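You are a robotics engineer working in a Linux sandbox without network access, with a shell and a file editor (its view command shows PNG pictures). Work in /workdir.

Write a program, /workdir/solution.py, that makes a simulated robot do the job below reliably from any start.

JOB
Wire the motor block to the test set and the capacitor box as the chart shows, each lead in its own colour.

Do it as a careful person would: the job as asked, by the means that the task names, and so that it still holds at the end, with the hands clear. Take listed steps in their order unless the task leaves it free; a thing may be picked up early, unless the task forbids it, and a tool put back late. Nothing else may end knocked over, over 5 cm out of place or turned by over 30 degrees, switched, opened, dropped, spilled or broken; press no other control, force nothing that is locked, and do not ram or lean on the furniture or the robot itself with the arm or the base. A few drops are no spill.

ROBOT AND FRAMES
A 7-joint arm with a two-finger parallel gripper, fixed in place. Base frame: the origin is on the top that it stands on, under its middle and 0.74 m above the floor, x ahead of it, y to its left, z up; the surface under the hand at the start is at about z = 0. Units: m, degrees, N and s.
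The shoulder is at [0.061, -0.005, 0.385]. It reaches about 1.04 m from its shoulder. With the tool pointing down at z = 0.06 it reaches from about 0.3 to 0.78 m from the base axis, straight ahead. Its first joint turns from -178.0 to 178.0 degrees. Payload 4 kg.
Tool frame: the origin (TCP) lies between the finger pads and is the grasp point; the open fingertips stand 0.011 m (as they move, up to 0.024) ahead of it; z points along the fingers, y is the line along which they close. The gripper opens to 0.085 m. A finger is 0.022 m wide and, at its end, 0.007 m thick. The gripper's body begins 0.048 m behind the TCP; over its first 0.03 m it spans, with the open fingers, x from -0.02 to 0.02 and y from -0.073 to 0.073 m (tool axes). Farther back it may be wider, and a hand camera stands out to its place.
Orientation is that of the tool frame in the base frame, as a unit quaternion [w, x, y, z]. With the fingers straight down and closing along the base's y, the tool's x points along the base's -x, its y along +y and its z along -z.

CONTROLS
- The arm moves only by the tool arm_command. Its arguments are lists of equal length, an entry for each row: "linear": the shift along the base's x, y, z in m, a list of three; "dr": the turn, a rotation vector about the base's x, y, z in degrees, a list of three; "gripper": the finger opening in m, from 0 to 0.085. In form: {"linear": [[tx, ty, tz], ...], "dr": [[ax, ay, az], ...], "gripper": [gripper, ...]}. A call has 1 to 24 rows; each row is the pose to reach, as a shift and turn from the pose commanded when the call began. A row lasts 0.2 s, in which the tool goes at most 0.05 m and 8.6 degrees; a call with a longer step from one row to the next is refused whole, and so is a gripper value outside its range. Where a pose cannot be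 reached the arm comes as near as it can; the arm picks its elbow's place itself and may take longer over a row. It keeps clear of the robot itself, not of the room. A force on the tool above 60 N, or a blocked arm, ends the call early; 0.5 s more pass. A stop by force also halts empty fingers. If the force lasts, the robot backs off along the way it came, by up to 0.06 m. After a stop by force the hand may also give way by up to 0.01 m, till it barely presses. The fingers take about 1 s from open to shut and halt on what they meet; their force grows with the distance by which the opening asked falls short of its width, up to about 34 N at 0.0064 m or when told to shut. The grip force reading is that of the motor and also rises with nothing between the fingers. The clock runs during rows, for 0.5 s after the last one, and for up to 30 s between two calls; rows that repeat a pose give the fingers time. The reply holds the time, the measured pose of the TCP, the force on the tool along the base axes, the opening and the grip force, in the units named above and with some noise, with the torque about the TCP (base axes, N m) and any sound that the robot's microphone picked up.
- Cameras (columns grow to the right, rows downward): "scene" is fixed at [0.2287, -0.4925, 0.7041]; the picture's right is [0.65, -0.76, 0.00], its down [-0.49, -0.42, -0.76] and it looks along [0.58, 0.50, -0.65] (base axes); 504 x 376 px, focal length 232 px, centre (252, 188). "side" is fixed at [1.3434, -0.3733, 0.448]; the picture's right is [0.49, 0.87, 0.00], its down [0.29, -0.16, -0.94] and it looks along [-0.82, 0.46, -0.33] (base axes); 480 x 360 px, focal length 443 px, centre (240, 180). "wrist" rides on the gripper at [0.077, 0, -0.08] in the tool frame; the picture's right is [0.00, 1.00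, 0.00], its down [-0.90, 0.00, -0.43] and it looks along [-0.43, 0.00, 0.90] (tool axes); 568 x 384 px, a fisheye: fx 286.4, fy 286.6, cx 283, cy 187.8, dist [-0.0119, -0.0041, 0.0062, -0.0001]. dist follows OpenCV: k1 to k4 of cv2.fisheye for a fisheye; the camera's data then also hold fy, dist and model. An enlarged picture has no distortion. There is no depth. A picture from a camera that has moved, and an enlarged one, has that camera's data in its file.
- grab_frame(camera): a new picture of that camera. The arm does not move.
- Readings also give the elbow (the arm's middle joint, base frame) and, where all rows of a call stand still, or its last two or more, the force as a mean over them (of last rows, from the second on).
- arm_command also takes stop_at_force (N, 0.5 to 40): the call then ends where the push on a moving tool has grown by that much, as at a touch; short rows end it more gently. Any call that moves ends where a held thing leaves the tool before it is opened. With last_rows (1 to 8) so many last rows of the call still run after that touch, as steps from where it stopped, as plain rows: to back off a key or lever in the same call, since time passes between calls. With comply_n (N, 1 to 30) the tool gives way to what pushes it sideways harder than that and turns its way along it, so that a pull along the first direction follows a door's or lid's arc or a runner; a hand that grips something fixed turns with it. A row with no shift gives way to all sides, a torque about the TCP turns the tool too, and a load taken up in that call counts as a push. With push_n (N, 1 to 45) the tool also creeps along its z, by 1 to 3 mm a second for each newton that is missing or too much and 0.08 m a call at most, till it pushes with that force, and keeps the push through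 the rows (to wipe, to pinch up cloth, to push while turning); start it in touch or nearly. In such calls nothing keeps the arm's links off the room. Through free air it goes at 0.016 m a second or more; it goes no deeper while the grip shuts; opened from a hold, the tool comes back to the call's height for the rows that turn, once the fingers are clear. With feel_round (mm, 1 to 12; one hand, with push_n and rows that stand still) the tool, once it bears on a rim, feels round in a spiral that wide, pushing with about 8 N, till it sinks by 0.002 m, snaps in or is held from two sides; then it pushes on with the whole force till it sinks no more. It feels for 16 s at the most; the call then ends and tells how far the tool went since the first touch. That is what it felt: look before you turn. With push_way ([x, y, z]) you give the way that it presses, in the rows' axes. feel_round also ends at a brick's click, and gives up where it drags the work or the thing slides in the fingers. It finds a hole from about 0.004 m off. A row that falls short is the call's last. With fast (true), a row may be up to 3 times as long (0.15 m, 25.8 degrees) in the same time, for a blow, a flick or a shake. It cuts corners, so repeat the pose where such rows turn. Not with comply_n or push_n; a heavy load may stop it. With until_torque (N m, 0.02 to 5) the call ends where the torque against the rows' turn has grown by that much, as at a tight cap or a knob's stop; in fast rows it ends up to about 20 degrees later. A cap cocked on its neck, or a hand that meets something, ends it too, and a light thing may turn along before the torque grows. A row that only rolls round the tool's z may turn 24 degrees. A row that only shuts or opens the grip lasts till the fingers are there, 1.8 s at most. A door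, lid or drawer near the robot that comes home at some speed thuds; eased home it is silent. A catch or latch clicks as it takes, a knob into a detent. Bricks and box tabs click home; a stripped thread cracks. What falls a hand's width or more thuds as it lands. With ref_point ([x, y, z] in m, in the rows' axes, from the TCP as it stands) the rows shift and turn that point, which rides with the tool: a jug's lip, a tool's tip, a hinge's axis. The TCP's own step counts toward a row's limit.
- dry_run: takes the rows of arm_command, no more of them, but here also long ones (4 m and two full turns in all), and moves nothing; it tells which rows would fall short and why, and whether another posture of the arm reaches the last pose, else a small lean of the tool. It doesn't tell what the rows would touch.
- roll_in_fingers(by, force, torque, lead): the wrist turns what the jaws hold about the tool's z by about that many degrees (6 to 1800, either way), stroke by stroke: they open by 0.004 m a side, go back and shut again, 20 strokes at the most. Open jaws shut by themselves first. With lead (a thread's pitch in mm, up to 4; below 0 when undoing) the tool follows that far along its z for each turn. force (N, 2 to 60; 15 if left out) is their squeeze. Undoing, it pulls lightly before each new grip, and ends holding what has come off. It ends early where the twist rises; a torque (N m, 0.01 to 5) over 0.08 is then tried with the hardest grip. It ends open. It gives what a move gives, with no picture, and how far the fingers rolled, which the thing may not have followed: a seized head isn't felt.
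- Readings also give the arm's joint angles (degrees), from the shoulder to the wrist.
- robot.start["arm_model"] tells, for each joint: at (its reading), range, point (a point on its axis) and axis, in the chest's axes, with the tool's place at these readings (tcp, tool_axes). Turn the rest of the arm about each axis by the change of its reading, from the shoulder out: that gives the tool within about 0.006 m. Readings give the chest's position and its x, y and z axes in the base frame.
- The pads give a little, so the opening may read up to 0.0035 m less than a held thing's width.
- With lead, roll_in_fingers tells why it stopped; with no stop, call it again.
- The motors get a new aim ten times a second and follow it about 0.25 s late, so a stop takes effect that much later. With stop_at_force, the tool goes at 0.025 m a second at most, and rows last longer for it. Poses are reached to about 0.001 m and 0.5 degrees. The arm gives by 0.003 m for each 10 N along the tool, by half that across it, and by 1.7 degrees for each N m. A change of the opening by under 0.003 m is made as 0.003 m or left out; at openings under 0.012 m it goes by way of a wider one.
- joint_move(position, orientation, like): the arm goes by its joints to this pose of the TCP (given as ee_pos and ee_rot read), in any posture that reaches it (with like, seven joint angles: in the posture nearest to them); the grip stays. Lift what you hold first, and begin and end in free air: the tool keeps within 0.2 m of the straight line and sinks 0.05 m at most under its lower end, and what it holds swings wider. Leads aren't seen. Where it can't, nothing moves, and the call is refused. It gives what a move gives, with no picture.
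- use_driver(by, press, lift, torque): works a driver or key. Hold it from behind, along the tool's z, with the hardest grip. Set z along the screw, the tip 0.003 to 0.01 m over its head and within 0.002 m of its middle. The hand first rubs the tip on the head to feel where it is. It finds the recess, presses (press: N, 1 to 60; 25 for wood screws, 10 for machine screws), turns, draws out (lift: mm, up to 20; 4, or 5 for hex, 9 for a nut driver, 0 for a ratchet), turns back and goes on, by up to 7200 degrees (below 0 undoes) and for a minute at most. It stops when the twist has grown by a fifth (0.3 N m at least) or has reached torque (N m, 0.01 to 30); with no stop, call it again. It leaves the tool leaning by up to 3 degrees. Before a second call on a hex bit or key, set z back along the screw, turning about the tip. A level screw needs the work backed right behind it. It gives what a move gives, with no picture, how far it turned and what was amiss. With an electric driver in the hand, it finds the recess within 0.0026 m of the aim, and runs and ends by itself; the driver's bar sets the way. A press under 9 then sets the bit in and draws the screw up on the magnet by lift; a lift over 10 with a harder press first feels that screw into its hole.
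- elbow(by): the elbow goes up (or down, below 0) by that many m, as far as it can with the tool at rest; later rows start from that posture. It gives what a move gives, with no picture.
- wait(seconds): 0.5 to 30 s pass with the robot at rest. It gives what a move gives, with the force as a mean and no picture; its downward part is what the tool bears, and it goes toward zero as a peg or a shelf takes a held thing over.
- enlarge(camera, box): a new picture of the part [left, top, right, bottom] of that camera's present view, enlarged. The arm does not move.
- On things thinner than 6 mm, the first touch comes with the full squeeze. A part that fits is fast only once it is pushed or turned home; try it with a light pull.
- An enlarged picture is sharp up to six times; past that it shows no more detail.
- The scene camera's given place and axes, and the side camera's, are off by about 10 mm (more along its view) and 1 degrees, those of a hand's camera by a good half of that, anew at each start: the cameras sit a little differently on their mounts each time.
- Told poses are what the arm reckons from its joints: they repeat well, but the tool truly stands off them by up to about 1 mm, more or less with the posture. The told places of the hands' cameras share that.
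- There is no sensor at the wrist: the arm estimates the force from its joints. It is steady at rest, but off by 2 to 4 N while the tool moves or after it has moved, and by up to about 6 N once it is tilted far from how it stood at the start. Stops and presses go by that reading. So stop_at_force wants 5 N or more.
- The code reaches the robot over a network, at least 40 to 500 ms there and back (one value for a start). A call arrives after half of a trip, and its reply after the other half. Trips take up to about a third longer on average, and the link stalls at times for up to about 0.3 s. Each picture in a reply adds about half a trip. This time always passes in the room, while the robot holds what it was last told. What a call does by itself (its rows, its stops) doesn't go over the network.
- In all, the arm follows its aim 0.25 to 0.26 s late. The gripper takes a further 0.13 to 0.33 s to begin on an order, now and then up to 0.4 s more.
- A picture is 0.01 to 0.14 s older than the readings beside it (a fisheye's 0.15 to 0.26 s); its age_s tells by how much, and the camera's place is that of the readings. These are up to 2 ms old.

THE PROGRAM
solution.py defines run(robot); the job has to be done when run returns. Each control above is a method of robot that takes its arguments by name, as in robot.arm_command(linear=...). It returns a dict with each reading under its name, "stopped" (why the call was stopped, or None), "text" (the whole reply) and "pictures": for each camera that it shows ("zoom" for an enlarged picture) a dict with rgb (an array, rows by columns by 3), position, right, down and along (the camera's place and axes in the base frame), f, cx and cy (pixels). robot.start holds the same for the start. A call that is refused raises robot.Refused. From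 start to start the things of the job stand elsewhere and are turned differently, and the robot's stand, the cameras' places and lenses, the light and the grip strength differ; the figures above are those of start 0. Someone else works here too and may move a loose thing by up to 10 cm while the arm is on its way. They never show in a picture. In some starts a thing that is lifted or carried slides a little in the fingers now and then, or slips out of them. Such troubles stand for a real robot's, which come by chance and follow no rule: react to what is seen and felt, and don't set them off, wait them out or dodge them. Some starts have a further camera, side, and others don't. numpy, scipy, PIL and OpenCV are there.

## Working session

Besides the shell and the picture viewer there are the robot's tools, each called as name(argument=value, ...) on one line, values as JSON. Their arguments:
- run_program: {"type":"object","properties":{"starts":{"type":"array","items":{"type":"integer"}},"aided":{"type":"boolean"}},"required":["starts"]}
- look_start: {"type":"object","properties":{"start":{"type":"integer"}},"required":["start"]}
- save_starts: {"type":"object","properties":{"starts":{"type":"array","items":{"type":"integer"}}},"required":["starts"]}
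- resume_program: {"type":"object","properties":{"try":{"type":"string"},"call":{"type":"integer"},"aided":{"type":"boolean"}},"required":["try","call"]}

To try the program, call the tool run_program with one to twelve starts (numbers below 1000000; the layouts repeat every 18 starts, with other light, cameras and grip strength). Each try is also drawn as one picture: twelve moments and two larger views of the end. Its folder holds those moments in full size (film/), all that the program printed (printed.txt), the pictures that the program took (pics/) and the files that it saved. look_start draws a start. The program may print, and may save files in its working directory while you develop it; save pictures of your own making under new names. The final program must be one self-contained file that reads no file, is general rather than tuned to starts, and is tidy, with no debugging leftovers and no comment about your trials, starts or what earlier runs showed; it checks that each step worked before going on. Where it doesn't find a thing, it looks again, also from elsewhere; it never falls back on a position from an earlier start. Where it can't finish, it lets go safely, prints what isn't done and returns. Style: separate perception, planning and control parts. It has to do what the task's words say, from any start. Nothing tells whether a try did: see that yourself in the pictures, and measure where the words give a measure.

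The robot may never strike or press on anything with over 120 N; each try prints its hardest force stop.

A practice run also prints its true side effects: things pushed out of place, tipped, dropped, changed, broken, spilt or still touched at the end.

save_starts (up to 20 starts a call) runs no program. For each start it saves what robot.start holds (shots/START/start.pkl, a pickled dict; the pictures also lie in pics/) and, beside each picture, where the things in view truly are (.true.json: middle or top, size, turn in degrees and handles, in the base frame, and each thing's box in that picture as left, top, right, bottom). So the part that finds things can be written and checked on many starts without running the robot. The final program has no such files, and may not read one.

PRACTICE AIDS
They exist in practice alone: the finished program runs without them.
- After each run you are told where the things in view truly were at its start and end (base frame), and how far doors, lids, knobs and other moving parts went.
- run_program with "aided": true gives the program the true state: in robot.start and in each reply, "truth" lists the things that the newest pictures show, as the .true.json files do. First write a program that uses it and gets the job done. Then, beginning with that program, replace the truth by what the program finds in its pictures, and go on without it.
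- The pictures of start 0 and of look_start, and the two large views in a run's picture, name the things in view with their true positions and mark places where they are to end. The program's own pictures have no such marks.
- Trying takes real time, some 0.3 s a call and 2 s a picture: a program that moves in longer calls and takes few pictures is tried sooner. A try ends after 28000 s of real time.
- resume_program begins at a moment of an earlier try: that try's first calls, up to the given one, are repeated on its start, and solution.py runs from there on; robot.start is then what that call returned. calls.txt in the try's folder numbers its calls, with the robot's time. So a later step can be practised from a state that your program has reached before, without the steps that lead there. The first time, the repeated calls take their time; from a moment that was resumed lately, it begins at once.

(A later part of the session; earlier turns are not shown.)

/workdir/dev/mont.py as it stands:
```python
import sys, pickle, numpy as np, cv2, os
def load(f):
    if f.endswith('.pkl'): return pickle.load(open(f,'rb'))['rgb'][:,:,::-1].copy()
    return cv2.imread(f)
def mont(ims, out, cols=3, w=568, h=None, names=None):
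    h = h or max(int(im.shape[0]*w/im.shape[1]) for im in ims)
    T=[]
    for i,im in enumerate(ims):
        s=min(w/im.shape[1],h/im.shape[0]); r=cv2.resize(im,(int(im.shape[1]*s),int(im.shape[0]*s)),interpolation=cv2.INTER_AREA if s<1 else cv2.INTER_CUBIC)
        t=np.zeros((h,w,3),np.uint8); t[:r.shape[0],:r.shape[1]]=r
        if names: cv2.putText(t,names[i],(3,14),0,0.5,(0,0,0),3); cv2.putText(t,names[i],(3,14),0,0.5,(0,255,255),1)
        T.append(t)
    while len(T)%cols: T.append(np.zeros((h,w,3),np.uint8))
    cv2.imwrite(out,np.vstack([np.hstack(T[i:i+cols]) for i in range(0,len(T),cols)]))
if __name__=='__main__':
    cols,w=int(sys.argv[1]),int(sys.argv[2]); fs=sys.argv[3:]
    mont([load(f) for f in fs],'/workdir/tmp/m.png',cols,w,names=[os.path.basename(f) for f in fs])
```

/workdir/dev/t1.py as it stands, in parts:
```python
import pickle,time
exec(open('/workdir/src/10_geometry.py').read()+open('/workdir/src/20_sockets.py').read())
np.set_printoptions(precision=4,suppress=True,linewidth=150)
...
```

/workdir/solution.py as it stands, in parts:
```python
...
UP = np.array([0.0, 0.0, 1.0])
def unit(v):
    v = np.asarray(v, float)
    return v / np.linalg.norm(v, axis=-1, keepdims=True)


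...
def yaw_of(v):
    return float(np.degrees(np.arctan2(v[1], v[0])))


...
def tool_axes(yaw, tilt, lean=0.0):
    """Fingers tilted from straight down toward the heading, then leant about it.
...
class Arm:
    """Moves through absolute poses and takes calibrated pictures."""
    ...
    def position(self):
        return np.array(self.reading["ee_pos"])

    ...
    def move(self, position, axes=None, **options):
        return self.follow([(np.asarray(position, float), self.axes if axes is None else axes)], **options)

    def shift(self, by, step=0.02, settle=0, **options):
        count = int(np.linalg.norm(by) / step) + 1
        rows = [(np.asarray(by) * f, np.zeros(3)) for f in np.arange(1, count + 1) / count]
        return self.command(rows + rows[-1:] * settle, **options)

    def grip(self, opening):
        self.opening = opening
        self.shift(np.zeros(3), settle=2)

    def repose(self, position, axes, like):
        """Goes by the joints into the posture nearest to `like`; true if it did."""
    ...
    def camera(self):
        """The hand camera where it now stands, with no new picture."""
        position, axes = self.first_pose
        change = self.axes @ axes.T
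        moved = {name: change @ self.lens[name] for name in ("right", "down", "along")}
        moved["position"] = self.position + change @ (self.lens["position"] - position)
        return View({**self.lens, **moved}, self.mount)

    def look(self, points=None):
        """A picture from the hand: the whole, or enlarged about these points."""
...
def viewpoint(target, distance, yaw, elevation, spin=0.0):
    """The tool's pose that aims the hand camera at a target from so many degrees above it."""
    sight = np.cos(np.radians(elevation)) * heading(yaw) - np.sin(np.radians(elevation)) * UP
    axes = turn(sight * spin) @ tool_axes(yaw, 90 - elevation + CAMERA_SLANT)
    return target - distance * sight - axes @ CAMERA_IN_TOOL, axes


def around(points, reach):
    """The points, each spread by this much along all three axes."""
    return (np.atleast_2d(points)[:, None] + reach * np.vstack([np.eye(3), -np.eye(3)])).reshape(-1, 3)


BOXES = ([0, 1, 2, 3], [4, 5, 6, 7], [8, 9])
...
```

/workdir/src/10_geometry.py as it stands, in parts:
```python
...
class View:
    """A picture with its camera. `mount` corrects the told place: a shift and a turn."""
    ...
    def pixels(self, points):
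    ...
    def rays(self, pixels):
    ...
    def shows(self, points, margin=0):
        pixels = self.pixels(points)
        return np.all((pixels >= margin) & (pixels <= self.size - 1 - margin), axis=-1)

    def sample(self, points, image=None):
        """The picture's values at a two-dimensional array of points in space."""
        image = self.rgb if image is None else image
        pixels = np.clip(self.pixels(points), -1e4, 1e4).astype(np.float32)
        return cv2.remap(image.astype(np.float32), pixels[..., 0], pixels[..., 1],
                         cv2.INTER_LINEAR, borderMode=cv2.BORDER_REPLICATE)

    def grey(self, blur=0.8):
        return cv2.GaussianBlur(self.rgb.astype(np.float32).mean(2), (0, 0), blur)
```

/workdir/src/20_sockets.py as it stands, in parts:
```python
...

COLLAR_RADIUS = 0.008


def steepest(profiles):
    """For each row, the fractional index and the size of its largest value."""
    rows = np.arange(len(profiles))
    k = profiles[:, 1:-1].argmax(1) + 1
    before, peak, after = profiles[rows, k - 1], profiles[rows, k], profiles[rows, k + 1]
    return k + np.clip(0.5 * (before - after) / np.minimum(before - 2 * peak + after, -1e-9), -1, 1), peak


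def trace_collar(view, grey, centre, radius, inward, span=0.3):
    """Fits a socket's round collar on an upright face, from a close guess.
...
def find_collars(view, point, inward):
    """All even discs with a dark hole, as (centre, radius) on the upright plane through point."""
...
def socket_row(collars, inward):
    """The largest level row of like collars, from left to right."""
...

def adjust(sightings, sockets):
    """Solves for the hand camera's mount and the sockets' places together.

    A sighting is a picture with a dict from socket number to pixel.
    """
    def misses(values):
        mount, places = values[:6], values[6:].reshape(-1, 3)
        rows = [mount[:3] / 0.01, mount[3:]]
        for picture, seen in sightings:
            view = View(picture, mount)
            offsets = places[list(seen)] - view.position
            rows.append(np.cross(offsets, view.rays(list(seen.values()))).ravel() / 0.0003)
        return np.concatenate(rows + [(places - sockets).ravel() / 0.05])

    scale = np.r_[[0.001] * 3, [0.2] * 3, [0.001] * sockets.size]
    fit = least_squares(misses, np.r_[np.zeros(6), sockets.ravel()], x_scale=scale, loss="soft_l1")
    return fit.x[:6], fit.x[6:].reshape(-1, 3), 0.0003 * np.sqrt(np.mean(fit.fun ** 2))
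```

```bash
cd /workdir; cat > dev/lib.py <<'EOF'
import pickle,time,glob,os,sys
for _f in sorted(glob.glob('/workdir/src/*.py')): exec(compile(open(_f).read(),_f,'exec'))
np.set_printoptions(precision=4,suppress=True,linewidth=170)
sys.path.insert(0,'/workdir/dev')
from mont import mont
note=print
def P(run,n):
    p=pickle.load(open(f'/workdir/runs/{run}/p{n:03d}.pkl','rb')); p['rgb']=cv2.imdecode(p['rgb'],1)[:,:,::-1].copy(); p['n']=n; return p
def allP(run): return [P(run,int(os.path.basename(f)[1:-4])) for f in sorted(glob.glob(f'/workdir/runs/{run}/p[0-9]*.pkl'),key=lambda f:int(os.path.basename(f)[1:-4]))]
EOF
python3 - <<'EOF'
import re
s=open('/workdir/dev/mont.py').read()
s=s.replace("    if f.endswith('.pkl'): return pickle.load(open(f,'rb'))['rgb'][:,:,::-1].copy()","    if f.endswith('.pkl'):\n        r=pickle.load(open(f,'rb'))['rgb']\n        return r[:,:,::-1].copy() if r.ndim==3 else cv2.imdecode(r,1)")
open('/workdir/dev/mont.py','w').write(s)
EOF
cat > dev/t2.py <<'EOF'
exec(open('/workdir/dev/lib.py').read())
for st in [0,3,7,8]:
    run=f'004_start{st}'; mount,S=pickle.load(open(f'/workdir/runs/{run}/cal.pkl','rb')); pics=allP(run)
    n=np.array([0,np.sign(pics[0]['along'][1]),0.]); sg=[]
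    for p in pics:
        if p.get('model'): continue
        v=View(p,mount); g=v.grey(); seen={}
        for j in range(10):
            if v.shows(S[j],30):
                c=trace_collar(v,g,S[j],0.008,n,0.5)
                if c and abs(c[1]-0.008)<0.0006: seen[j]=v.pixels(c[0])
        if seen: sg.append((p,seen))
    print(st,[(p['n'],len(s)) for p,s in sg])
    for mode in (0,1):
        def res(x,show=False):
            m,pl=x[:6],x[9:].reshape(-1,3); rows=[m[:3]/0.01,m[3:],x[6:9]/(0.05 if mode else 1e-6)]
            for p,seen in sg:
                v=View(p,m); v.centre=v.centre+x[7:9]*v.focal; v.focal=v.focal*(1+x[6])
                r=np.cross(pl[list(seen)]-v.position,v.rays(list(seen.values())))
                if show: print(p['n'],r.mean(0)*1000,r.std(0)*1000)
                rows.append((r-r.mean(0)).ravel()/0.00004); rows.append(r.mean(0)/0.0003)
            return np.concatenate(rows)
        f=least_squares(res,np.r_[mount,0,0,0,S.ravel()],x_scale=np.r_[[.001]*3,[.2]*3,[.003]*3,[.001]*30],loss='soft_l1')
        print(mode,f.cost,f.x[:9]); print(f.x[9:].reshape(-1,3).T[1:])
EOF
python3 dev/t2.py
```

```text
0 [(4, 4), (5, 5), (6, 2), (8, 4), (10, 4), (12, 4), (14, 4), (16, 4), (18, 4), (20, 4), (22, 2), (24, 2), (27, 4), (30, 4), (33, 2)]
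0 16.358659765266246 [-0.0048 -0.0052  0.0035  0.2113  0.3723  0.5061  0.     -0.      0.    ]
[[0.1493 0.1492 0.1491 0.1491 0.1488 0.1488 0.1488 0.1489 0.1489 0.1488]
 [0.0448 0.0449 0.045  0.045  0.0453 0.0452 0.0452 0.0451 0.0452 0.0452]]
1 16.082453578971784 [-0.0049 -0.0051  0.0034  0.1787  0.369   0.5037 -0.     -0.0002  0.0008]
[[0.1492 0.1491 0.149  0.149  0.1487 0.1487 0.1487 0.1488 0.1488 0.1487]
 [0.0448 0.0449 0.045  0.045  0.0453 0.0452 0.0452 0.0451 0.0452 0.0453]]
3 [(5, 4), (8, 4), (10, 4), (12, 4), (14, 4), (16, 4), (18, 4), (20, 4), (22, 2), (24, 2), (27, 2), (30, 4), (33, 4)]
0 26.41078203249844 [-0.0038 -0.0072 -0.003  -0.1402 -0.2603 -0.1071 -0.      0.     -0.    ]
[[-0.0008 -0.0009 -0.0009 -0.001  -0.0009 -0.0009 -0.001  -0.0011 -0.001  -0.0011]
 [ 0.0448  0.0449  0.045   0.0452  0.0449  0.045   0.0451  0.0452  0.0451  0.0451]]
1 23.762572791382965 [-0.0035 -0.0077 -0.0028 -0.062  -0.2296 -0.1157 -0.0004  0.0018 -0.0023]
[[-0.0011 -0.0012 -0.0013 -0.0013 -0.001  -0.0011 -0.0012 -0.0013 -0.0013 -0.0014]
 [ 0.0449  0.045   0.0451  0.0452  0.0451  0.0452  0.0453  0.0453  0.0452  0.0452]]
7 [(4, 2), (5, 4), (6, 4), (8, 4), (10, 4), (12, 4), (14, 4), (16, 4), (18, 4), (20, 4), (22, 2), (24, 2), (27, 3), (30, 3), (33, 4)]
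0 28.995529122088715 [ 0.0012  0.0006 -0.0076  0.1382  0.1566 -0.1779 -0.      0.      0.    ]
[[-0.1016 -0.1015 -0.1015 -0.1015 -0.1016 -0.1015 -0.1014 -0.1014 -0.1013 -0.1014]
 [ 0.0453  0.0453  0.0454  0.0453  0.0451  0.0452  0.0452  0.0452  0.0453  0.0453]]
1 28.40175272818007 [ 0.0012  0.0007 -0.0074  0.0894  0.166  -0.1699 -0.0013  0.0004  0.0008]
[[-0.1014 -0.1014 -0.1013 -0.1014 -0.1015 -0.1014 -0.1014 -0.1014 -0.1013 -0.1013]
 [ 0.0454  0.0454  0.0454  0.0454  0.0451  0.0451  0.0451  0.0451  0.0453  0.0452]]
8 [(4, 3), (5, 5), (6, 2), (8, 4), (10, 4), (12, 4), (14, 4), (16, 4), (18, 4), (20, 4), (22, 2), (24, 2), (27, 1)]
0 21.586099843725712 [-0.0033  0.0037  0.0055 -0.2517 -0.5398 -0.0409  0.      0.     -0.    ]
[[0.1506 0.1506 0.1505 0.1503 0.1503 0.1502 0.1502 0.1501 0.1502 0.1501]
 [0.0448 0.0448 0.0449 0.045  0.0449 0.0449 0.0449 0.0449 0.0442 0.0442]]
1 19.360151645382103 [-0.003   0.0038  0.0052 -0.1654 -0.4711 -0.0223  0.0022  0.0023 -0.0011]
[[0.1506 0.1506 0.1504 0.1503 0.1503 0.1502 0.1502 0.1501 0.1504 0.1503]
 [0.0447 0.0448 0.0449 0.045  0.0449 0.0449 0.0449 0.0449 0.0439 0.044 ]]
```

```bash
cd /workdir; cat > dev/t3.py <<'EOF'
exec(open('/workdir/dev/lib.py').read())
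M={0:[-0.0048,-0.0052,0.0035,0.2113,0.3723,0.5061],3:[-0.0038,-0.0072,-0.003,-0.1402,-0.2603,-0.1071],7:[0.0012,0.0006,-0.0076,0.1382,0.1566,-0.1779]}
ims=[]
def grid(v,o,a,b,ra,rb,res,step):
    A=np.arange(*ra,res);B=np.arange(*rb,res)[::-1]
    im=v.sample(o+A[None,:,None]*a+B[:,None,None]*b)
    im=(255*(im/255)**0.7).astype(np.uint8)[:,:,::-1].copy()
    for x in np.arange(np.ceil(ra[0]/step),ra[1]/step)*step:
        u=int(round((x-ra[0])/res)); cv2.putText(im,f'{x*1000:.0f}',(u,12),0,.4,(0,255,255))
        for y in np.arange(np.ceil(rb[0]/step),rb[1]/step)*step:
            w=int(round((B[0]-y)/res)); cv2.circle(im,(u,w),1,(0,255,255),-1); cv2.putText(im,f'{y*1000:.0f}',(0,w),0,.4,(0,255,255))
    return im
for st in (0,7):
    p=allP(f'004_start{st}')[-1]; v=View(p,np.array(M[st])); R=Rotation.from_quat(np.roll(p['ee_rot'],-1)).as_matrix()
    ims.append(grid(v,p['ee_pos']+R@[0.011,0,0],R[:,1],R[:,2],(-.03,.03),(-.03,.03),1e-4,.005))
v=View(pickle.load(open('/workdir/runs/002_start0/pz0.pkl','rb')),np.array(M[0])); print(v.position)
ims.append(grid(v,np.array([0.794,-.07,.0065]),np.array([0,-1,0]),np.array([1,0,0]),(-.036,.036),(-.036,.036),1.2e-4,.005))
v=View(P('004_start7',26),np.array(M[7]))
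ims.append(grid(v,np.array([0,0,.1]),np.array([1,0,0]),np.array([0,1,0]),(-.15,.45),(-.3,.3),1e-3,.05))
ims.append(grid(v,np.array([0,0,.0]),np.array([1,0,0]),np.array([0,1,0]),(-.15,.45),(-.3,.3),1e-3,.05))
v=View(P('004_start7',32),np.array(M[7]))
ims.append(grid(v,np.array([0.13,0,.0]),np.array([0,1,0]),np.array([0,0,1]),(-.3,.3),(-.2,.4),1e-3,.05))
mont(ims,'/workdir/tmp/m.png',3,600)
EOF
python3 dev/t3.py
```

```text
[ 0.7948 -0.066   0.1693]
```

View /workdir/tmp/m.png

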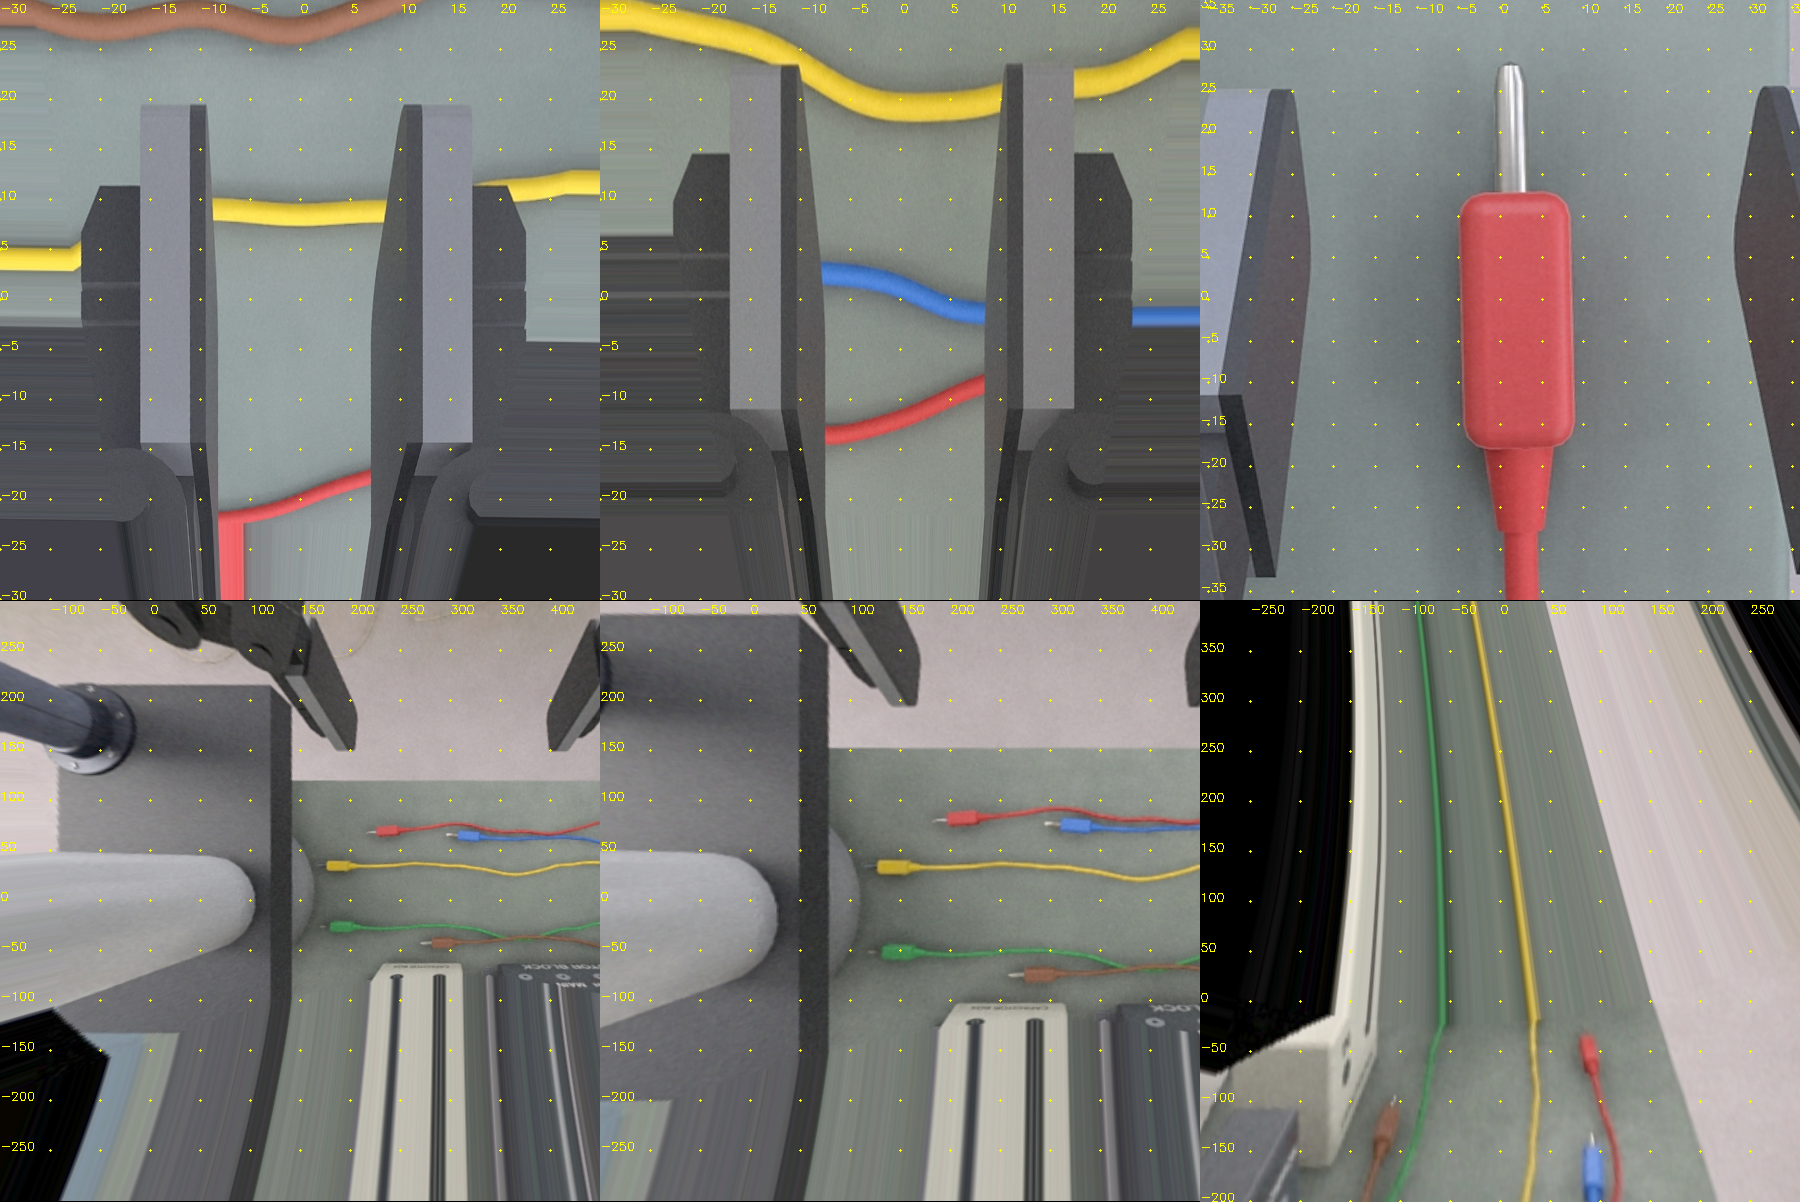

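```bash
cd /workdir; cat > dev/t4.py <<'EOF'
exec(open('/workdir/dev/lib.py').read())
M={0:[-0.0048,-0.0052,0.0035,0.2113,0.3723,0.5061],3:[-0.0038,-0.0072,-0.003,-0.1402,-0.2603,-0.1071],7:[0.0012,0.0006,-0.0076,0.1382,0.1566,-0.1779],8:[-0.0033,0.0037,0.0055,-0.2517,-0.5398,-0.0409]}
from scipy.signal import find_peaks
for st in M:
    p=allP(f'004_start{st}')[-1]; v=View(p,np.array(M[st])); R=Rotation.from_quat(np.roll(p['ee_rot'],-1)).as_matrix()
    Y=np.arange(-.025,.025,5e-5); Zs=np.arange(-.025,.032,5e-5)
    g=v.sample(p['ee_pos']+R[:,0]*.011+Y[None,:,None]*R[:,1]+Zs[:,None,None]*R[:,2],v.grey())
    d=ndimage.gaussian_filter1d(g[(Zs>-.003)&(Zs<.006)].mean(0),2,order=1)
    k=find_peaks(abs(d),height=1)[0]; print(st,p['gap'],R.T@(v.position-p['ee_pos']),R.T@(p['position']-p['ee_pos']));print([(round(Y[i]*1000,2).item(),round(float(d[i]),1)) for i in k])
    for s in (-1,1):
        d=ndimage.gaussian_filter1d(g[:,abs(Y-s*.0145)<.001].mean(1),2,order=1)
        k=find_peaks(abs(d),height=1)[0]; print('   ',[(round(Zs[i]*1000,2).item(),round(float(d[i]),1)) for i in k])
    for p in allP(f'004_start{st}')[2:16:3]:
        R=Rotation.from_quat(np.roll(p['ee_rot'],-1)).as_matrix(); print('      ',R.T@(p['position']-p['ee_pos']),R.T@p['along'])
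EOF
python3 dev/t4.py
```

```text
0 0.0203 [ 0.0797 -0.0043 -0.0752] [ 0.0765  0.0005 -0.0806]
[(-21.95, -11.5), (-16.05, 12.3), (-11.05, -11.0), (-9.5, 4.8), (-8.35, 6.1), (7.25, -4.3), (12.2, 10.6), (17.2, -11.0), (22.55, 10.6)]
    [(-14.3, 7.7), (19.45, 2.0), (26.0, -1.1), (26.85, 1.3), (28.55, -1.6), (29.6, 3.0)]
    [(-15.0, 1.1), (-14.3, 8.0), (19.45, 2.0)]
       [ 0.0769  0.0007 -0.0808] [-0.4329  0.0001  0.9015]
       [ 0.0769  0.001  -0.0807] [-0.4307 -0.0002  0.9024]
       [ 0.0765  0.0001 -0.0809] [-0.4326 -0.0005  0.9016]
       [ 0.077   0.0006 -0.0805] [-0.432   0.0003  0.9019]
       [ 0.0761  0.0007 -0.0804] [-0.4319  0.0002  0.9019]
3 0.0203 [ 0.0857 -0.0043 -0.0789] [ 0.0779 -0.0005 -0.0793]
[(-23.2, -6.8), (-17.25, 8.8), (-12.15, -8.2), (-10.55, 2.3), (-9.2, 6.1), (6.95, -4.8), (10.1, -1.3), (11.7, 7.5), (16.75, -7.9), (22.3, 1.8)]
    [(-11.65, 5.8), (22.75, 1.5)]
    [(-11.55, 5.3), (22.85, 1.2)]
       [ 0.078  -0.0006 -0.0791] [-0.4309  0.001   0.9024]
       [ 0.0774 -0.001  -0.0796] [-0.4297 -0.0002  0.903 ]
       [ 0.0777  0.0001 -0.0789] [-0.4315  0.001   0.9021]
       [ 0.0774 -0.0006 -0.0791] [-0.4296  0.0005  0.903 ]
       [ 0.0779 -0.0005 -0.0799] [-0.43    0.001   0.9028]
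7 0.0208 [ 0.0806  0.0013 -0.0862] [ 0.0779  0.0001 -0.0791]
[(-17.05, 10.8), (-11.95, -10.2), (-10.35, 2.5), (-7.7, 3.5), (8.65, -3.7), (10.65, -2.3), (12.3, 9.3), (17.35, -9.7), (23.15, 8.0)]
    [(-10.95, 5.6), (23.5, -2.0), (24.25, 5.5), (27.05, -3.1)]
    [(-10.95, 4.2)]
       [ 0.0781 -0.0001 -0.0787] [-0.4326 -0.0007  0.9016]
       [ 0.0773 -0.001  -0.0792] [-0.4311  0.0001  0.9023]
       [ 0.0779  0.0006 -0.0791] [-0.4313 -0.0017  0.9022]
       [ 0.0776 -0.0006 -0.079 ] [-0.4306  0.0009  0.9026]
       [ 0.078  -0.0002 -0.0799] [-0.4308 -0.0009  0.9024]
8 0.0203 [ 0.072  -0.0035 -0.0764] [ 0.0776 -0.0001 -0.0798]
[(-17.05, 9.9), (-11.95, -8.9), (-10.35, 3.4), (-8.8, 4.7), (6.85, -3.3), (7.35, -2.0), (11.9, 8.8), (16.95, -9.1)]
    [(-12.35, 5.6), (26.4, -1.1), (28.0, 1.0)]
    [(-12.4, 6.5)]
       [ 0.0776 -0.0008 -0.0797] [-0.4293  0.0012  0.9031]
       [ 0.077  -0.001  -0.0799] [-0.4301 -0.      0.9028]
       [ 0.0775 -0.0007 -0.0795] [-0.4285  0.0032  0.9035]
       [ 0.077  -0.0008 -0.0791] [-0.4298  0.0001  0.9029]
       [ 0.0774 -0.0006 -0.0801] [-0.4281 -0.001   0.9037]
```

```bash
cd /workdir; python3 - <<'EOF'
s=open('src/20_sockets.py').read()
s=s[:s.index('def adjust')]+'''def pad_corners(view, position, axes, opening):
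    """The rear corners of the light strips on the finger pads: where they are, and their pixels."""
    across, along = np.arange(-0.026, 0.026, 5e-5), np.arange(-0.024, 0.008, 5e-5)
    flank = position + PAD_HALF_WIDTH * axes[:, 0]
    grey = view.sample(flank + across[:, None] * axes[:, 1] + along[:, None, None] * axes[:, 2], view.grey())
    edges = np.array([-0.007, -0.00193, 0.00193, 0.007])
    edges += np.sign(edges) * opening / 2
    slope = ndimage.gaussian_filter1d(grey[along > -0.001].mean(0), 2, order=1)
    scales, shifts = np.meshgrid(np.arange(0.88, 1.12, 0.001), np.arange(-0.006, 0.006, 2e-5))
    trials = (scales[..., None] * edges + shifts[..., None]).reshape(-1, 4)
    steps = np.interp(trials, across, slope) * [1, -1, 1, -1]
    best = np.argmax(steps.mean(1) + steps.min(1))
    seen = trials[best]
    strips = np.abs(across[:, None] - seen.reshape(2, 2).mean(1)).min(1) < 0.0015
    index, size = steepest(ndimage.gaussian_filter1d(grey[:, strips].mean(1), 2, order=1)[None])
    if min(steps[best].min(), size[0]) < 1.0:
        return None
    rear = np.interp(index[0], np.arange(len(along)), along)
    return (flank + edges[:, None] * axes[:, 1] + PAD_REAR * axes[:, 2],
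            view.pixels(flank + seen[:, None] * axes[:, 1] + rear * axes[:, 2]))


def adjust(sightings, sockets, pads=None):
    """Solves for the hand camera's mount and the sockets' places together.

    A sighting is a picture with a dict from socket number to pixel; `pads` is a
    picture with known points and their pixels. The sockets lie near one level line.
    """
    def off_rays(picture, mount, points, pixels):
        view = View(picture, mount)
        off = np.cross(points - view.position, view.rays(pixels))
        return np.r_[(off - off.mean(0)).ravel() / 0.00004, off.mean(0) / 0.0003]

    def misses(values):
        mount, places = values[:6], values[6:].reshape(-1, 3)
        rows = [mount[:3] / 0.01, mount[3:], (places - sockets).ravel() / 0.05]
        rows += [off_rays(picture, mount, places[list(seen)], list(seen.values())) for picture, seen in sightings]
        rows.append(np.cross(places - places.mean(0), unit((places[-1] - places[0]) * [1, 1, 0])).ravel() / 0.001)
        if pads:
            rows += [off_rays(pads[0], mount, *pads[1:])] * 4
        return np.concatenate(rows)

    scale = np.r_[[0.001] * 3, [0.2] * 3, [0.001] * sockets.size]
    fit = least_squares(misses, np.r_[np.zeros(6), sockets.ravel()], x_scale=scale, loss="soft_l1", max_nfev=30)
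    note("adjust", fit.cost, fit.x[:6], "\\n", fit.x[6:].reshape(-1, 3).T)
    return fit.x[:6], fit.x[6:].reshape(-1, 3)


'''
s=s.replace("COLLAR_RADIUS = 0.008\n","COLLAR_RADIUS = 0.008\nBOXES = ([0, 1, 2, 3], [4, 5, 6, 7], [8, 9])\nPAD_HALF_WIDTH, PAD_REAR, PAD_TIP = 0.011, -0.0115, 0.023\n")
open('src/20_sockets.py','w').write(s)
EOF
cat > src/60_setup.py <<'EOF'
# ======================================================================
# Control: getting to know the bench
# ======================================================================

class Unfinished(Exception):
    """The job cannot go on."""


def home_posture(side):
    """Joint angles with the elbow out to the open side and the wrist far from its limits."""
    return np.array([-52, 42, -25, 85, -15, 80, 130]) * [side, 1, side, 1, side, 1, side]


def scout_sockets(arm, side, back):
    """Looks to one side of the base from high up; the ten sockets roughly, or None."""
    inward, yaw = np.array([0.0, side, 0.0]), 90.0 * side
    arm.shift(UP * max(0.0, 0.42 - arm.position[2]), step=0.04)
    station, axes = np.array([0.47, -side * back, 0.42]), tool_axes(yaw, 40)
    if not (arm.repose(station, axes, home_posture(side)) or arm.move(station, axes)):
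        return None
    arm.move(station - 0.11 * UP, tool_axes(yaw, 55), settle=2)
    eye, collars = arm.camera().position, []
    for along in (-0.27, -0.09, 0.09, 0.27):
        view = arm.look(around(eye + 0.28 * inward + [along, 0, -0.37], 0.13))
        collars += find_collars(view, eye + 0.3 * inward, inward)
    row = socket_row(collars, inward)
    note("scout", len(collars), len(row))
    if len(row) != 10:
        return None
    scale = COLLAR_RADIUS / np.mean([radius for _, radius in row])
    return np.array([eye + (centre - eye) * scale for centre, _ in row])


def survey_sockets(arm, sockets, side):
    """Views the boxes from several angles, which fixes the sockets and calibrates the camera."""
    inward, yaw = np.array([0.0, side, 0.0]), 90.0 * side
    far, middle, near = sorted(BOXES, key=lambda box: -sockets[box[0], 0])
    sightings = []
    for box, swing, elevation, spin in [
            (near, 0, 68, 0), (near, 0, 42, 0), (middle, 0, 38, 0), (middle, 0, 55, 30), (middle, 0, 68, 0),
            (middle, 0, 55, -30), (middle, -35, 45, 0), (far, -25, 42, 0), (far, -20, 68, 0)]:
        target = sockets[box].mean(0)
        arm.move(*viewpoint(target, 0.25, yaw + side * swing, elevation, spin), settle=2)
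        view = arm.look(around(sockets[box], 0.035))
        row = np.array([centre for centre, _ in socket_row(find_collars(view, target, inward), inward)])
        seen = {int(np.linalg.norm(sockets - centre, axis=1).argmin()): view.pixels(centre) for centre in row}
        note("view", box, list(seen))
        if set(box) <= set(seen):
            sightings.append((view.picture, seen))
    if any(sum(number in seen for _, seen in sightings) < 2 for number in range(len(sockets))):
        return None
    arm.mount, sockets = adjust(sightings, sockets)
    arm.opening = 0.02
    for tilt in (45, 60, 30):
        arm.move(sockets[middle].mean(0) - 0.18 * inward + 0.18 * UP, tool_axes(yaw, tilt), settle=3)
        view = arm.look(around(arm.position + PAD_HALF_WIDTH * arm.axes[:, 0], 0.021))
        pads = pad_corners(view, arm.position, arm.axes, arm.opening)
        if pads:
            arm.mount, sockets = adjust(sightings, sockets, (view.picture, *pads))
            break
    return sockets


def locate_sockets(arm):
    """The ten sockets from left to right. The side that the scene camera faces is tried first."""
    first = 1.0 if arm.robot.start["pictures"]["scene"]["along"][1] > 0 else -1.0
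    for side, back in [(first, 0.2), (first, 0.1), (first, 0.3), (-first, 0.2), (-first, 0.1), (-first, 0.3)]:
        sockets = scout_sockets(arm, side, back)
        if sockets is not None:
            note(sockets.T)
            sockets = survey_sockets(arm, sockets, side)
        if sockets is not None:
            return sockets
    raise Unfinished("the ten sockets were not found")


EOF
cat > dev/e4.py <<'EOF'
def true_plug(robot, colour, far):
    T = robot.truth
    P = sorted([np.array(t['centre']) for t in T if t['name'] == colour + ' test plug'], key=lambda c: c[0])[-1 if far else 0]
    E = min([np.array(c) for t in T if t['name'] == colour + ' test lead' for c in t['corners']], key=lambda c: np.linalg.norm(c - P))
    return P, unit((P - E) * [1, 1, 0])
def sidepic(robot, point, half=45):
    v = View(robot.start['pictures']['side']); c = v.pixels(point)
    robot.enlarge(camera='side', box=[int(x) for x in np.r_[c - [half, half * .75], c + [half, half * .75]]])
def do(robot, arm, colour, far, S, inward):
    yaw = yaw_of(inward); robot.grab_frame(camera='side')
    P, d = true_plug(robot, colour, far); note(colour, P, d)
    R = tool_axes(yaw_of(d), 45)
    front = P + 0.012 * d; front[2] = 0.0065
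    G = front - 0.0196 * d + [0, 0, 0.0015 - 0.0065] - R @ [-0.011, 0, 0.023]
    arm.opening = 0.03
    arm.move(G + 0.1 * UP, R); arm.move(G + 0.04 * UP, R, settle=2); arm.look(around(P, 0.032))
    arm.move(G, R, step=0.015, settle=1); arm.look(around(P, 0.032))
    arm.grip(0); tip = arm.axes.T @ (front + 0.016 * d - arm.position); note('tip', tip, arm.reading['finger_force'])
    arm.look(around(P, 0.032)); sidepic(robot, P)
    arm.shift(0.05 * UP)
    RI = tool_axes(yaw, 45); H = S - RI @ tip
    arm.move(H - 0.05 * inward + 0.03 * UP, RI, step=0.025, swing=6)
    arm.move(H - 0.004 * inward, RI, step=0.015, settle=2)
    arm.look(around(S - 0.02 * inward, 0.032)); sidepic(robot, S); note(robot.truth and [t for t in robot.truth if t['name'] == colour + ' test plug'])
    for i in range(12):
        arm.shift(0.002 * inward, settle=3)
        if arm.force @ inward < -30: break
    arm.look(around(S - 0.02 * inward, 0.032)); sidepic(robot, S); note([t for t in robot.truth if t['name'] == colour + ' test plug'])
    arm.shift(-0.003 * inward, settle=3)
    arm.grip(0.03)
    arm.shift(0.04 * UP - 0.01 * inward, settle=1)
    arm.look(around(S - 0.02 * inward, 0.032)); note([t for t in robot.truth if t['name'] == colour + ' test plug'])
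    arm.shift(0.08 * UP - 0.08 * inward, settle=1); arm.look()
def run(robot):
    arm = Arm(robot)
    S = locate_sockets(arm); _pk.dump((arm.mount, S), open('cal.pkl', 'wb'))
    inward = unit(np.cross(UP, S[-1] - S[0]))
    do(robot, arm, 'red', True, S[8], inward)
    do(robot, arm, 'red', False, S[3], inward)
EOF
cat src/*.py dev/e4.py dev/dbg.py > solution.py
```

```text
(no output)
```

run_program(starts=[0], aided=true)

```text
start 0: the program ran to its end; ended at 114 s after 95 calls; force stops 0; side effects: none; picture: runs/005_start0/film.png
truly, at the start (base frame, m): red test lead middle [0.538, -0.076, 0.003]; red test plug middle [0.282, -0.081, 0.007], turned -173.0 degrees; red test plug middle [0.794, -0.07, 0.007], turned 167.0 degrees; blue test lead middle [0.395, 0.1, 0.005]; blue test plug middle [0.147, 0.083, 0.007], turned -71.0 degrees; blue test plug middle [0.632, 0.121, 0.008], turned 96.0 degrees; yellow test lead middle [0.458, -0.029, 0.003]; yellow test plug middle [0.205, -0.071, 0.007], turned -113.0 degrees; yellow test plug middle [0.71, 0.013, 0.007], turned 9.0 degrees; brown test lead middle [0.556, 0.013, 0.003]; brown test plug middle [0.301, 0.028, 0.007], turned -164.0 degrees; brown test plug middle [0.812, -0.002, 0.007], turned 126.0 degrees; green test lead middle [0.546, 0.092, 0.003]; green test plug middle [0.302, 0.087, 0.007], turned 96.0 degrees; green test plug middle [0.796, 0.133, 0.007], turned 166.0 degrees
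truly, at the end (base frame, m): red test lead middle [0.492, 0.034, 0.02]; red test plug middle [0.317, 0.134, 0.045], turned 102.0 degrees; red test plug middle [0.664, 0.132, 0.045], turned -96.0 degrees; blue test lead middle [0.395, 0.1, 0.005]; blue test plug middle [0.147, 0.083, 0.007], turned -71.0 degrees; blue test plug middle [0.632, 0.121, 0.008], turned 96.0 degrees; yellow test lead middle [0.458, -0.029, 0.003]; yellow test plug middle [0.205, -0.071, 0.007], turned -167.0 degrees; yellow test plug middle [0.71, 0.013, 0.007], turned 10.0 degrees; brown test lead middle [0.556, 0.013, 0.003]; brown test plug middle [0.301, 0.028, 0.007], turned -162.0 degrees; brown test plug middle [0.812, -0.002, 0.007], turned 148.0 degrees; green test lead middle [0.546, 0.092, 0.003]; green test plug middle [0.302, 0.087, 0.007], turned 96.0 degrees; green test plug middle [0.796, 0.133, 0.007], turned 166.0 degrees
```

```bash
cd /workdir; cut -c1-330 runs/005_start0/log.txt | awk '/^red/{f=1} f||!/^  \[/' | grep -v "pic$"
```

```text
scout 18 10
[[0.1745 0.2229 0.2711 0.3193 0.4227 0.4683 0.5138 0.5594 0.6624 0.7132]
 [0.1373 0.1373 0.1373 0.1373 0.1373 0.1373 0.1373 0.1373 0.1373 0.1373]
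 [0.0446 0.045  0.0455 0.046  0.0478 0.0482 0.0487 0.0491 0.0501 0.0507]]
view [0, 1, 2, 3] [0, 1, 2, 3]
view [0, 1, 2, 3] [0, 1, 2, 3]
view [4, 5, 6, 7] [4, 5, 6, 7]
view [4, 5, 6, 7] [4, 5, 6, 7]
view [4, 5, 6, 7] [4, 5, 6, 7]
view [4, 5, 6, 7] [4, 5, 6, 7]
view [4, 5, 6, 7] [4, 5, 6, 7]
view [8, 9] [8, 9]
view [8, 9] [8, 9]
adjust 9.456404633294438 [-0.0052 -0.0055  0.0052  0.066   0.4669  0.3742] 
 [[0.1745 0.2222 0.2696 0.3172 0.4222 0.4679 0.5136 0.5593 0.6649 0.7166]
 [0.1482 0.1482 0.1482 0.1483 0.1484 0.1485 0.1486 0.1486 0.1483 0.1485]
 [0.0456 0.0458 0.046  0.0461 0.0449 0.045  0.045  0.0451 0.0452 0.0452]]
adjust 29.888586833663776 [-0.006  -0.008   0.0049 -0.3421  0.5885  0.3473] 
 [[0.1743 0.2219 0.2694 0.3171 0.422  0.4678 0.5136 0.5594 0.6649 0.7166]
 [0.1488 0.1488 0.1488 0.1489 0.1489 0.1489 0.1491 0.1492 0.1489 0.1491]
 [0.0459 0.0461 0.0463 0.0464 0.0452 0.0453 0.0453 0.0454 0.0456 0.0455]]
red [ 0.794 -0.07   0.007] [0.9993 0.0384 0.    ]
  [29] arm_c t=37.1 p=[0.7765, -0.0706, 0.125] F=[-0.2, 0.3, -1.2] g=0.0304 q=[-36, 69, -48, 93, -48, -27, 87] 
  [30] arm_c t=38.5 p=[0.7793, -0.0709, 0.0655] F=[0.86, -0.05, -0.97] g=0.0304 q=[-36, 77, -49, 90, -39, -30, 85] 
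  [32] arm_c t=40.1 p=[0.7772, -0.0706, 0.0259] F=[1.0, 1.1, -0.9] g=0.0304 q=[-37, 83, -50, 89, -33, -33, 83] 
  [34] arm_c t=42.1 p=[0.777, -0.0704, 0.0256] F=[1.01, 1.11, -0.86] g=0.0131 q=[-37, 83, -50, 89, -33, -33, 83] 
tip [0.0183 0.     0.0454] 34.2
  [37] arm_c t=43.6 p=[0.7773, -0.0711, 0.0766] F=[0.8, -0.5, -1.6] g=0.0131 q=[-36, 76, -49, 91, -40, -31, 84] 
  [38] arm_c t=47.5 p=[0.6646, 0.0545, 0.0937] F=[-0.4, -1.9, -0.6] g=0.0128 q=[-29, 75, -34, 61, -11, 60, 112] 
  [39] arm_c t=49.3 p=[0.6655, 0.1002, 0.0655] F=[-1.79, -1.73, -0.55] g=0.0128 q=[-25, 77, -34, 63, -12, 54, 112] 
[{'name': 'red test plug', 'centre': [0.265, -0.081, 0.007], 'size': [0.013, 0.013, 0.056], 'yaw': 144.0, 'tilt': 90, 'foot_top_z': [0.0, 0.013]}, {'name': 'red test plug', 'centre': [0.666, 0.117, 0.047], 'size': [0.013, 0.013, 0.056], 'yaw': 170.0, 'tilt': 90, 'foot_top_z': [0.04, 0.053]}]
  [42] arm_c t=51.1 p=[0.665, 0.1022, 0.0655] F=[-1.87, -1.53, -0.72] g=0.0128 q=[-25, 77, -34, 63, -12, 54, 112] 
  [43] arm_c t=52.5 p=[0.6654, 0.1041, 0.0654] F=[-1.86, -1.18, -0.58] g=0.0128 q=[-25, 77, -34, 63, -12, 54, 112] 
  [44] arm_c t=53.9 p=[0.6655, 0.1054, 0.0652] F=[-2.0, -1.7, -0.09] g=0.0128 q=[-25, 77, -34, 63, -12, 54, 111] 
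  [45] arm_c t=55.4 p=[0.6655, 0.1056, 0.0651] F=[-3.31, -4.78, 0.52] g=0.0128 q=[-25, 77, -34, 63, -12, 54, 111] 
  [46] arm_c t=56.8 p=[0.665, 0.1065, 0.0646] F=[-3.74, -7.65, -0.06] g=0.0128 q=[-25, 77, -34, 63, -12, 54, 111] 
  [47] arm_c t=58.2 p=[0.664, 0.1103, 0.0643] F=[-4.18, -5.59, -2.1] g=0.0128 q=[-25, 77, -34, 63, -12, 53, 111] 
  [48] arm_c t=59.6 p=[0.664, 0.1103, 0.0644] F=[-4.69, -7.64, -1.09] g=0.0128 q=[-24, 77, -34, 63, -12, 53, 111] 
  [49] arm_c t=61.1 p=[0.6642, 0.1108, 0.0644] F=[-6.87, -9.54, -0.81] g=0.0128 q=[-24, 77, -34, 63, -12, 54, 111] 
  [50] arm_c t=62.5 p=[0.6644, 0.1152, 0.0645] F=[-4.64, -7.78, -0.84] g=0.0128 q=[-24, 77, -34, 63, -12, 53, 111] 
  [51] arm_c t=63.9 p=[0.6643, 0.1153, 0.0645] F=[-4.57, -9.36, -0.47] g=0.0128 q=[-24, 77, -34, 64, -12, 53, 111] 
  [52] arm_c t=65.3 p=[0.6644, 0.1156, 0.0646] F=[-5.72, -12.14, 0.39] g=0.0128 q=[-24, 77, -34, 64, -12, 53, 110] 
  [53] arm_c t=66.8 p=[0.6641, 0.1156, 0.0647] F=[-6.44, -13.95, 0.76] g=0.0128 q=[-24, 77, -34, 64, -12, 53, 110] 
[{'name': 'red test plug', 'centre': [0.266, -0.081, 0.007], 'size': [0.013, 0.013, 0.056], 'yaw': 154.0, 'tilt': 90, 'foot_top_z': [0.0, 0.013]}, {'name': 'red test plug', 'centre': [0.664, 0.132, 0.045], 'size': [0.013, 0.013, 0.056], 'yaw': 89.0, 'tilt': 89, 'foot_top_z': [0.038, 0.052]}]
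  [56] arm_c t=68.5 p=[0.6641, 0.1156, 0.0646] F=[-5.1, -10.9, -0.35] g=0.0128 q=[-24, 77, -34, 64, -12, 53, 110] 
  [57] arm_c t=70.7 p=[0.664, 0.1156, 0.0646] F=[-1.52, -2.6, -0.47] g=0.0301 q=[-24, 77, -34, 64, -12, 53, 110] 
  [58] arm_c t=72.1 p=[0.6655, 0.1112, 0.105] F=[-1.0, -1.6, -1.0] g=0.0301 q=[-25, 73, -35, 65, -12, 55, 109] 
[{'name': 'red test plug', 'centre': [0.266, -0.081, 0.007], 'size': [0.013, 0.013, 0.056], 'yaw': 155.0, 'tilt': 90, 'foot_top_z': [0.0, 0.013]}, {'name': 'red test plug', 'centre': [0.664, 0.132, 0.045], 'size': [0.013, 0.013, 0.056], 'yaw': 92.0, 'tilt': 89, 'foot_top_z': [0.039, 0.052]}]
  [60] arm_c t=74.3 p=[0.6655, 0.0311, 0.1855] F=[-1.2, -1.0, 0.1] g=0.0301 q=[-31, 67, -35, 60, -11, 68, 108] 
red [ 0.266 -0.081  0.007] [-0.9993  0.0384  0.    ]
  [63] arm_c t=77.6 p=[0.2821, -0.0822, 0.1255] F=[-0.6, -0.6, 1.4] g=0.0301 q=[-35, 60, -36, 104, 31, 75, 155] 
  [64] arm_c t=79.0 p=[0.2821, -0.0804, 0.0651] F=[-1.27, -0.48, 0.8] g=0.0301 q=[-33, 68, -33, 103, 35, 70, 153] 
  [66] arm_c t=80.5 p=[0.282, -0.0816, 0.0254] F=[-1.0, 0.5, 1.6] g=0.0301 q=[-32, 73, -31, 100, 37, 67, 153] 
  [68] arm_c t=82.5 p=[0.2821, -0.0818, 0.0256] F=[-0.68, 0.41, 1.74] g=0.0128 q=[-32, 73, -31, 100, 37, 67, 153] 
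tip [0.0177 0.0003 0.0447] 33.7
  [71] arm_c t=84.1 p=[0.2823, -0.0824, 0.0757] F=[-0.7, 0.2, 0.8] g=0.0128 q=[-34, 67, -34, 103, 35, 71, 154] 
  [72] arm_c t=87.7 p=[0.3168, 0.0553, 0.0958] F=[-0.9, -1.4, -0.2] g=0.0131 q=[-61, 65, -39, 131, -3, 17, 126] 
  [73] arm_c t=89.5 p=[0.3164, 0.1007, 0.0652] F=[-0.11, -0.84, -0.58] g=0.0131 q=[-54, 72, -38, 133, -3, 6, 124] 
[{'name': 'red test plug', 'centre': [0.316, 0.117, 0.046], 'size': [0.013, 0.013, 0.056], 'yaw': 92.0, 'tilt': 92, 'foot_top_z': [0.039, 0.053]}, {'name': 'red test plug', 'centre': [0.664, 0.132, 0.045], 'size': [0.013, 0.013, 0.056], 'yaw': 154.0, 'tilt': 90, 'foot_top_z': [0.039, 0.052]}]
  [76] arm_c t=91.4 p=[0.3163, 0.103, 0.0652] F=[-0.72, -1.42, 0.2] g=0.0128 q=[-53, 72, -38, 133, -3, 5, 124] 
  [77] arm_c t=92.8 p=[0.3162, 0.1045, 0.0649] F=[-0.81, -2.02, -1.39] g=0.0128 q=[-53, 72, -38, 133, -3, 5, 124] 
  [78] arm_c t=94.2 p=[0.3164, 0.1056, 0.0647] F=[-1.29, -1.5, -1.3] g=0.0128 q=[-53, 72, -38, 134, -3, 4, 124] 
  [79] arm_c t=95.6 p=[0.3169, 0.1066, 0.0648] F=[-1.44, -6.16, -2.68] g=0.0128 q=[-53, 72, -38, 134, -3, 4, 124] 
  [80] arm_c t=97.0 p=[0.317, 0.1092, 0.064] F=[-1.24, -4.36, -4.28] g=0.0128 q=[-52, 72, -38, 134, -3, 3, 124] 
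  [81] arm_c t=98.5 p=[0.3173, 0.1103, 0.064] F=[-1.08, -5.78, -3.33] g=0.0128 q=[-52, 72, -38, 134, -3, 3, 123] 
  [82] arm_c t=99.9 p=[0.3173, 0.1128, 0.0639] F=[-1.47, -6.69, -2.74] g=0.0128 q=[-52, 72, -39, 134, -3, 3, 123] 
  [83] arm_c t=101.3 p=[0.3173, 0.1144, 0.0641] F=[-0.96, -5.84, -3.49] g=0.0128 q=[-51, 73, -39, 134, -3, 2, 123] 
  [84] arm_c t=102.7 p=[0.3171, 0.115, 0.0639] F=[-2.08, -8.89, -3.08] g=0.0128 q=[-51, 72, -39, 134, -3, 2, 123] 
  [85] arm_c t=104.1 p=[0.3173, 0.1159, 0.064] F=[-3.13, -12.2, -2.39] g=0.0128 q=[-51, 72, -39, 134, -3, 2, 123] 
  [86] arm_c t=105.5 p=[0.3171, 0.1165, 0.0643] F=[-4.29, -15.28, -1.9] g=0.0128 q=[-51, 72, -39, 134, -4, 2, 123] 
  [87] arm_c t=107.0 p=[0.3172, 0.117, 0.0644] F=[-5.1, -17.06, -1.42] g=0.0128 q=[-50, 72, -39, 135, -4, 1, 122] 
[{'name': 'red test plug', 'centre': [0.317, 0.134, 0.045], 'size': [0.013, 0.013, 0.056], 'yaw': 103.0, 'tilt': 91, 'foot_top_z': [0.038, 0.052]}, {'name': 'red test plug', 'centre': [0.664, 0.132, 0.045], 'size': [0.013, 0.013, 0.056], 'yaw': -96.0, 'tilt': 90, 'foot_top_z': [0.038, 0.052]}]
  [90] arm_c t=108.7 p=[0.3172, 0.117, 0.0642] F=[-4.07, -12.25, -2.52] g=0.0128 q=[-51, 72, -39, 134, -3, 2, 123] 
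  [91] arm_c t=110.7 p=[0.3172, 0.1169, 0.0642] F=[-1.27, -1.39, -0.19] g=0.0301 q=[-51, 72, -39, 135, -3, 1, 122] 
  [92] arm_c t=112.1 p=[0.3163, 0.1117, 0.1051] F=[-0.9, -0.7, -1.2] g=0.0301 q=[-54, 66, -43, 136, -4, 7, 120] 
[{'name': 'red test plug', 'centre': [0.317, 0.134, 0.045], 'size': [0.013, 0.013, 0.056], 'yaw': 102.0, 'tilt': 91, 'foot_top_z': [0.038, 0.052]}, {'name': 'red test plug', 'centre': [0.664, 0.132, 0.045], 'size': [0.013, 0.013, 0.056], 'yaw': -96.0, 'tilt': 90, 'foot_top_z': [0.038, 0.052]}]
  [94] arm_c t=114.3 p=[0.3165, 0.0312, 0.1856] F=[-0.3, -0.7, -0.5] g=0.0301 q=[-69, 51, -48, 130, -6, 34, 123] 
```

```bash
cd /workdir/runs/005_start0; python3 ../../dev/mont.py 4 440 p0{35,40,54,59,36,41,55,95,74,88,93,89}.pkl
```

```text
(no output)
```

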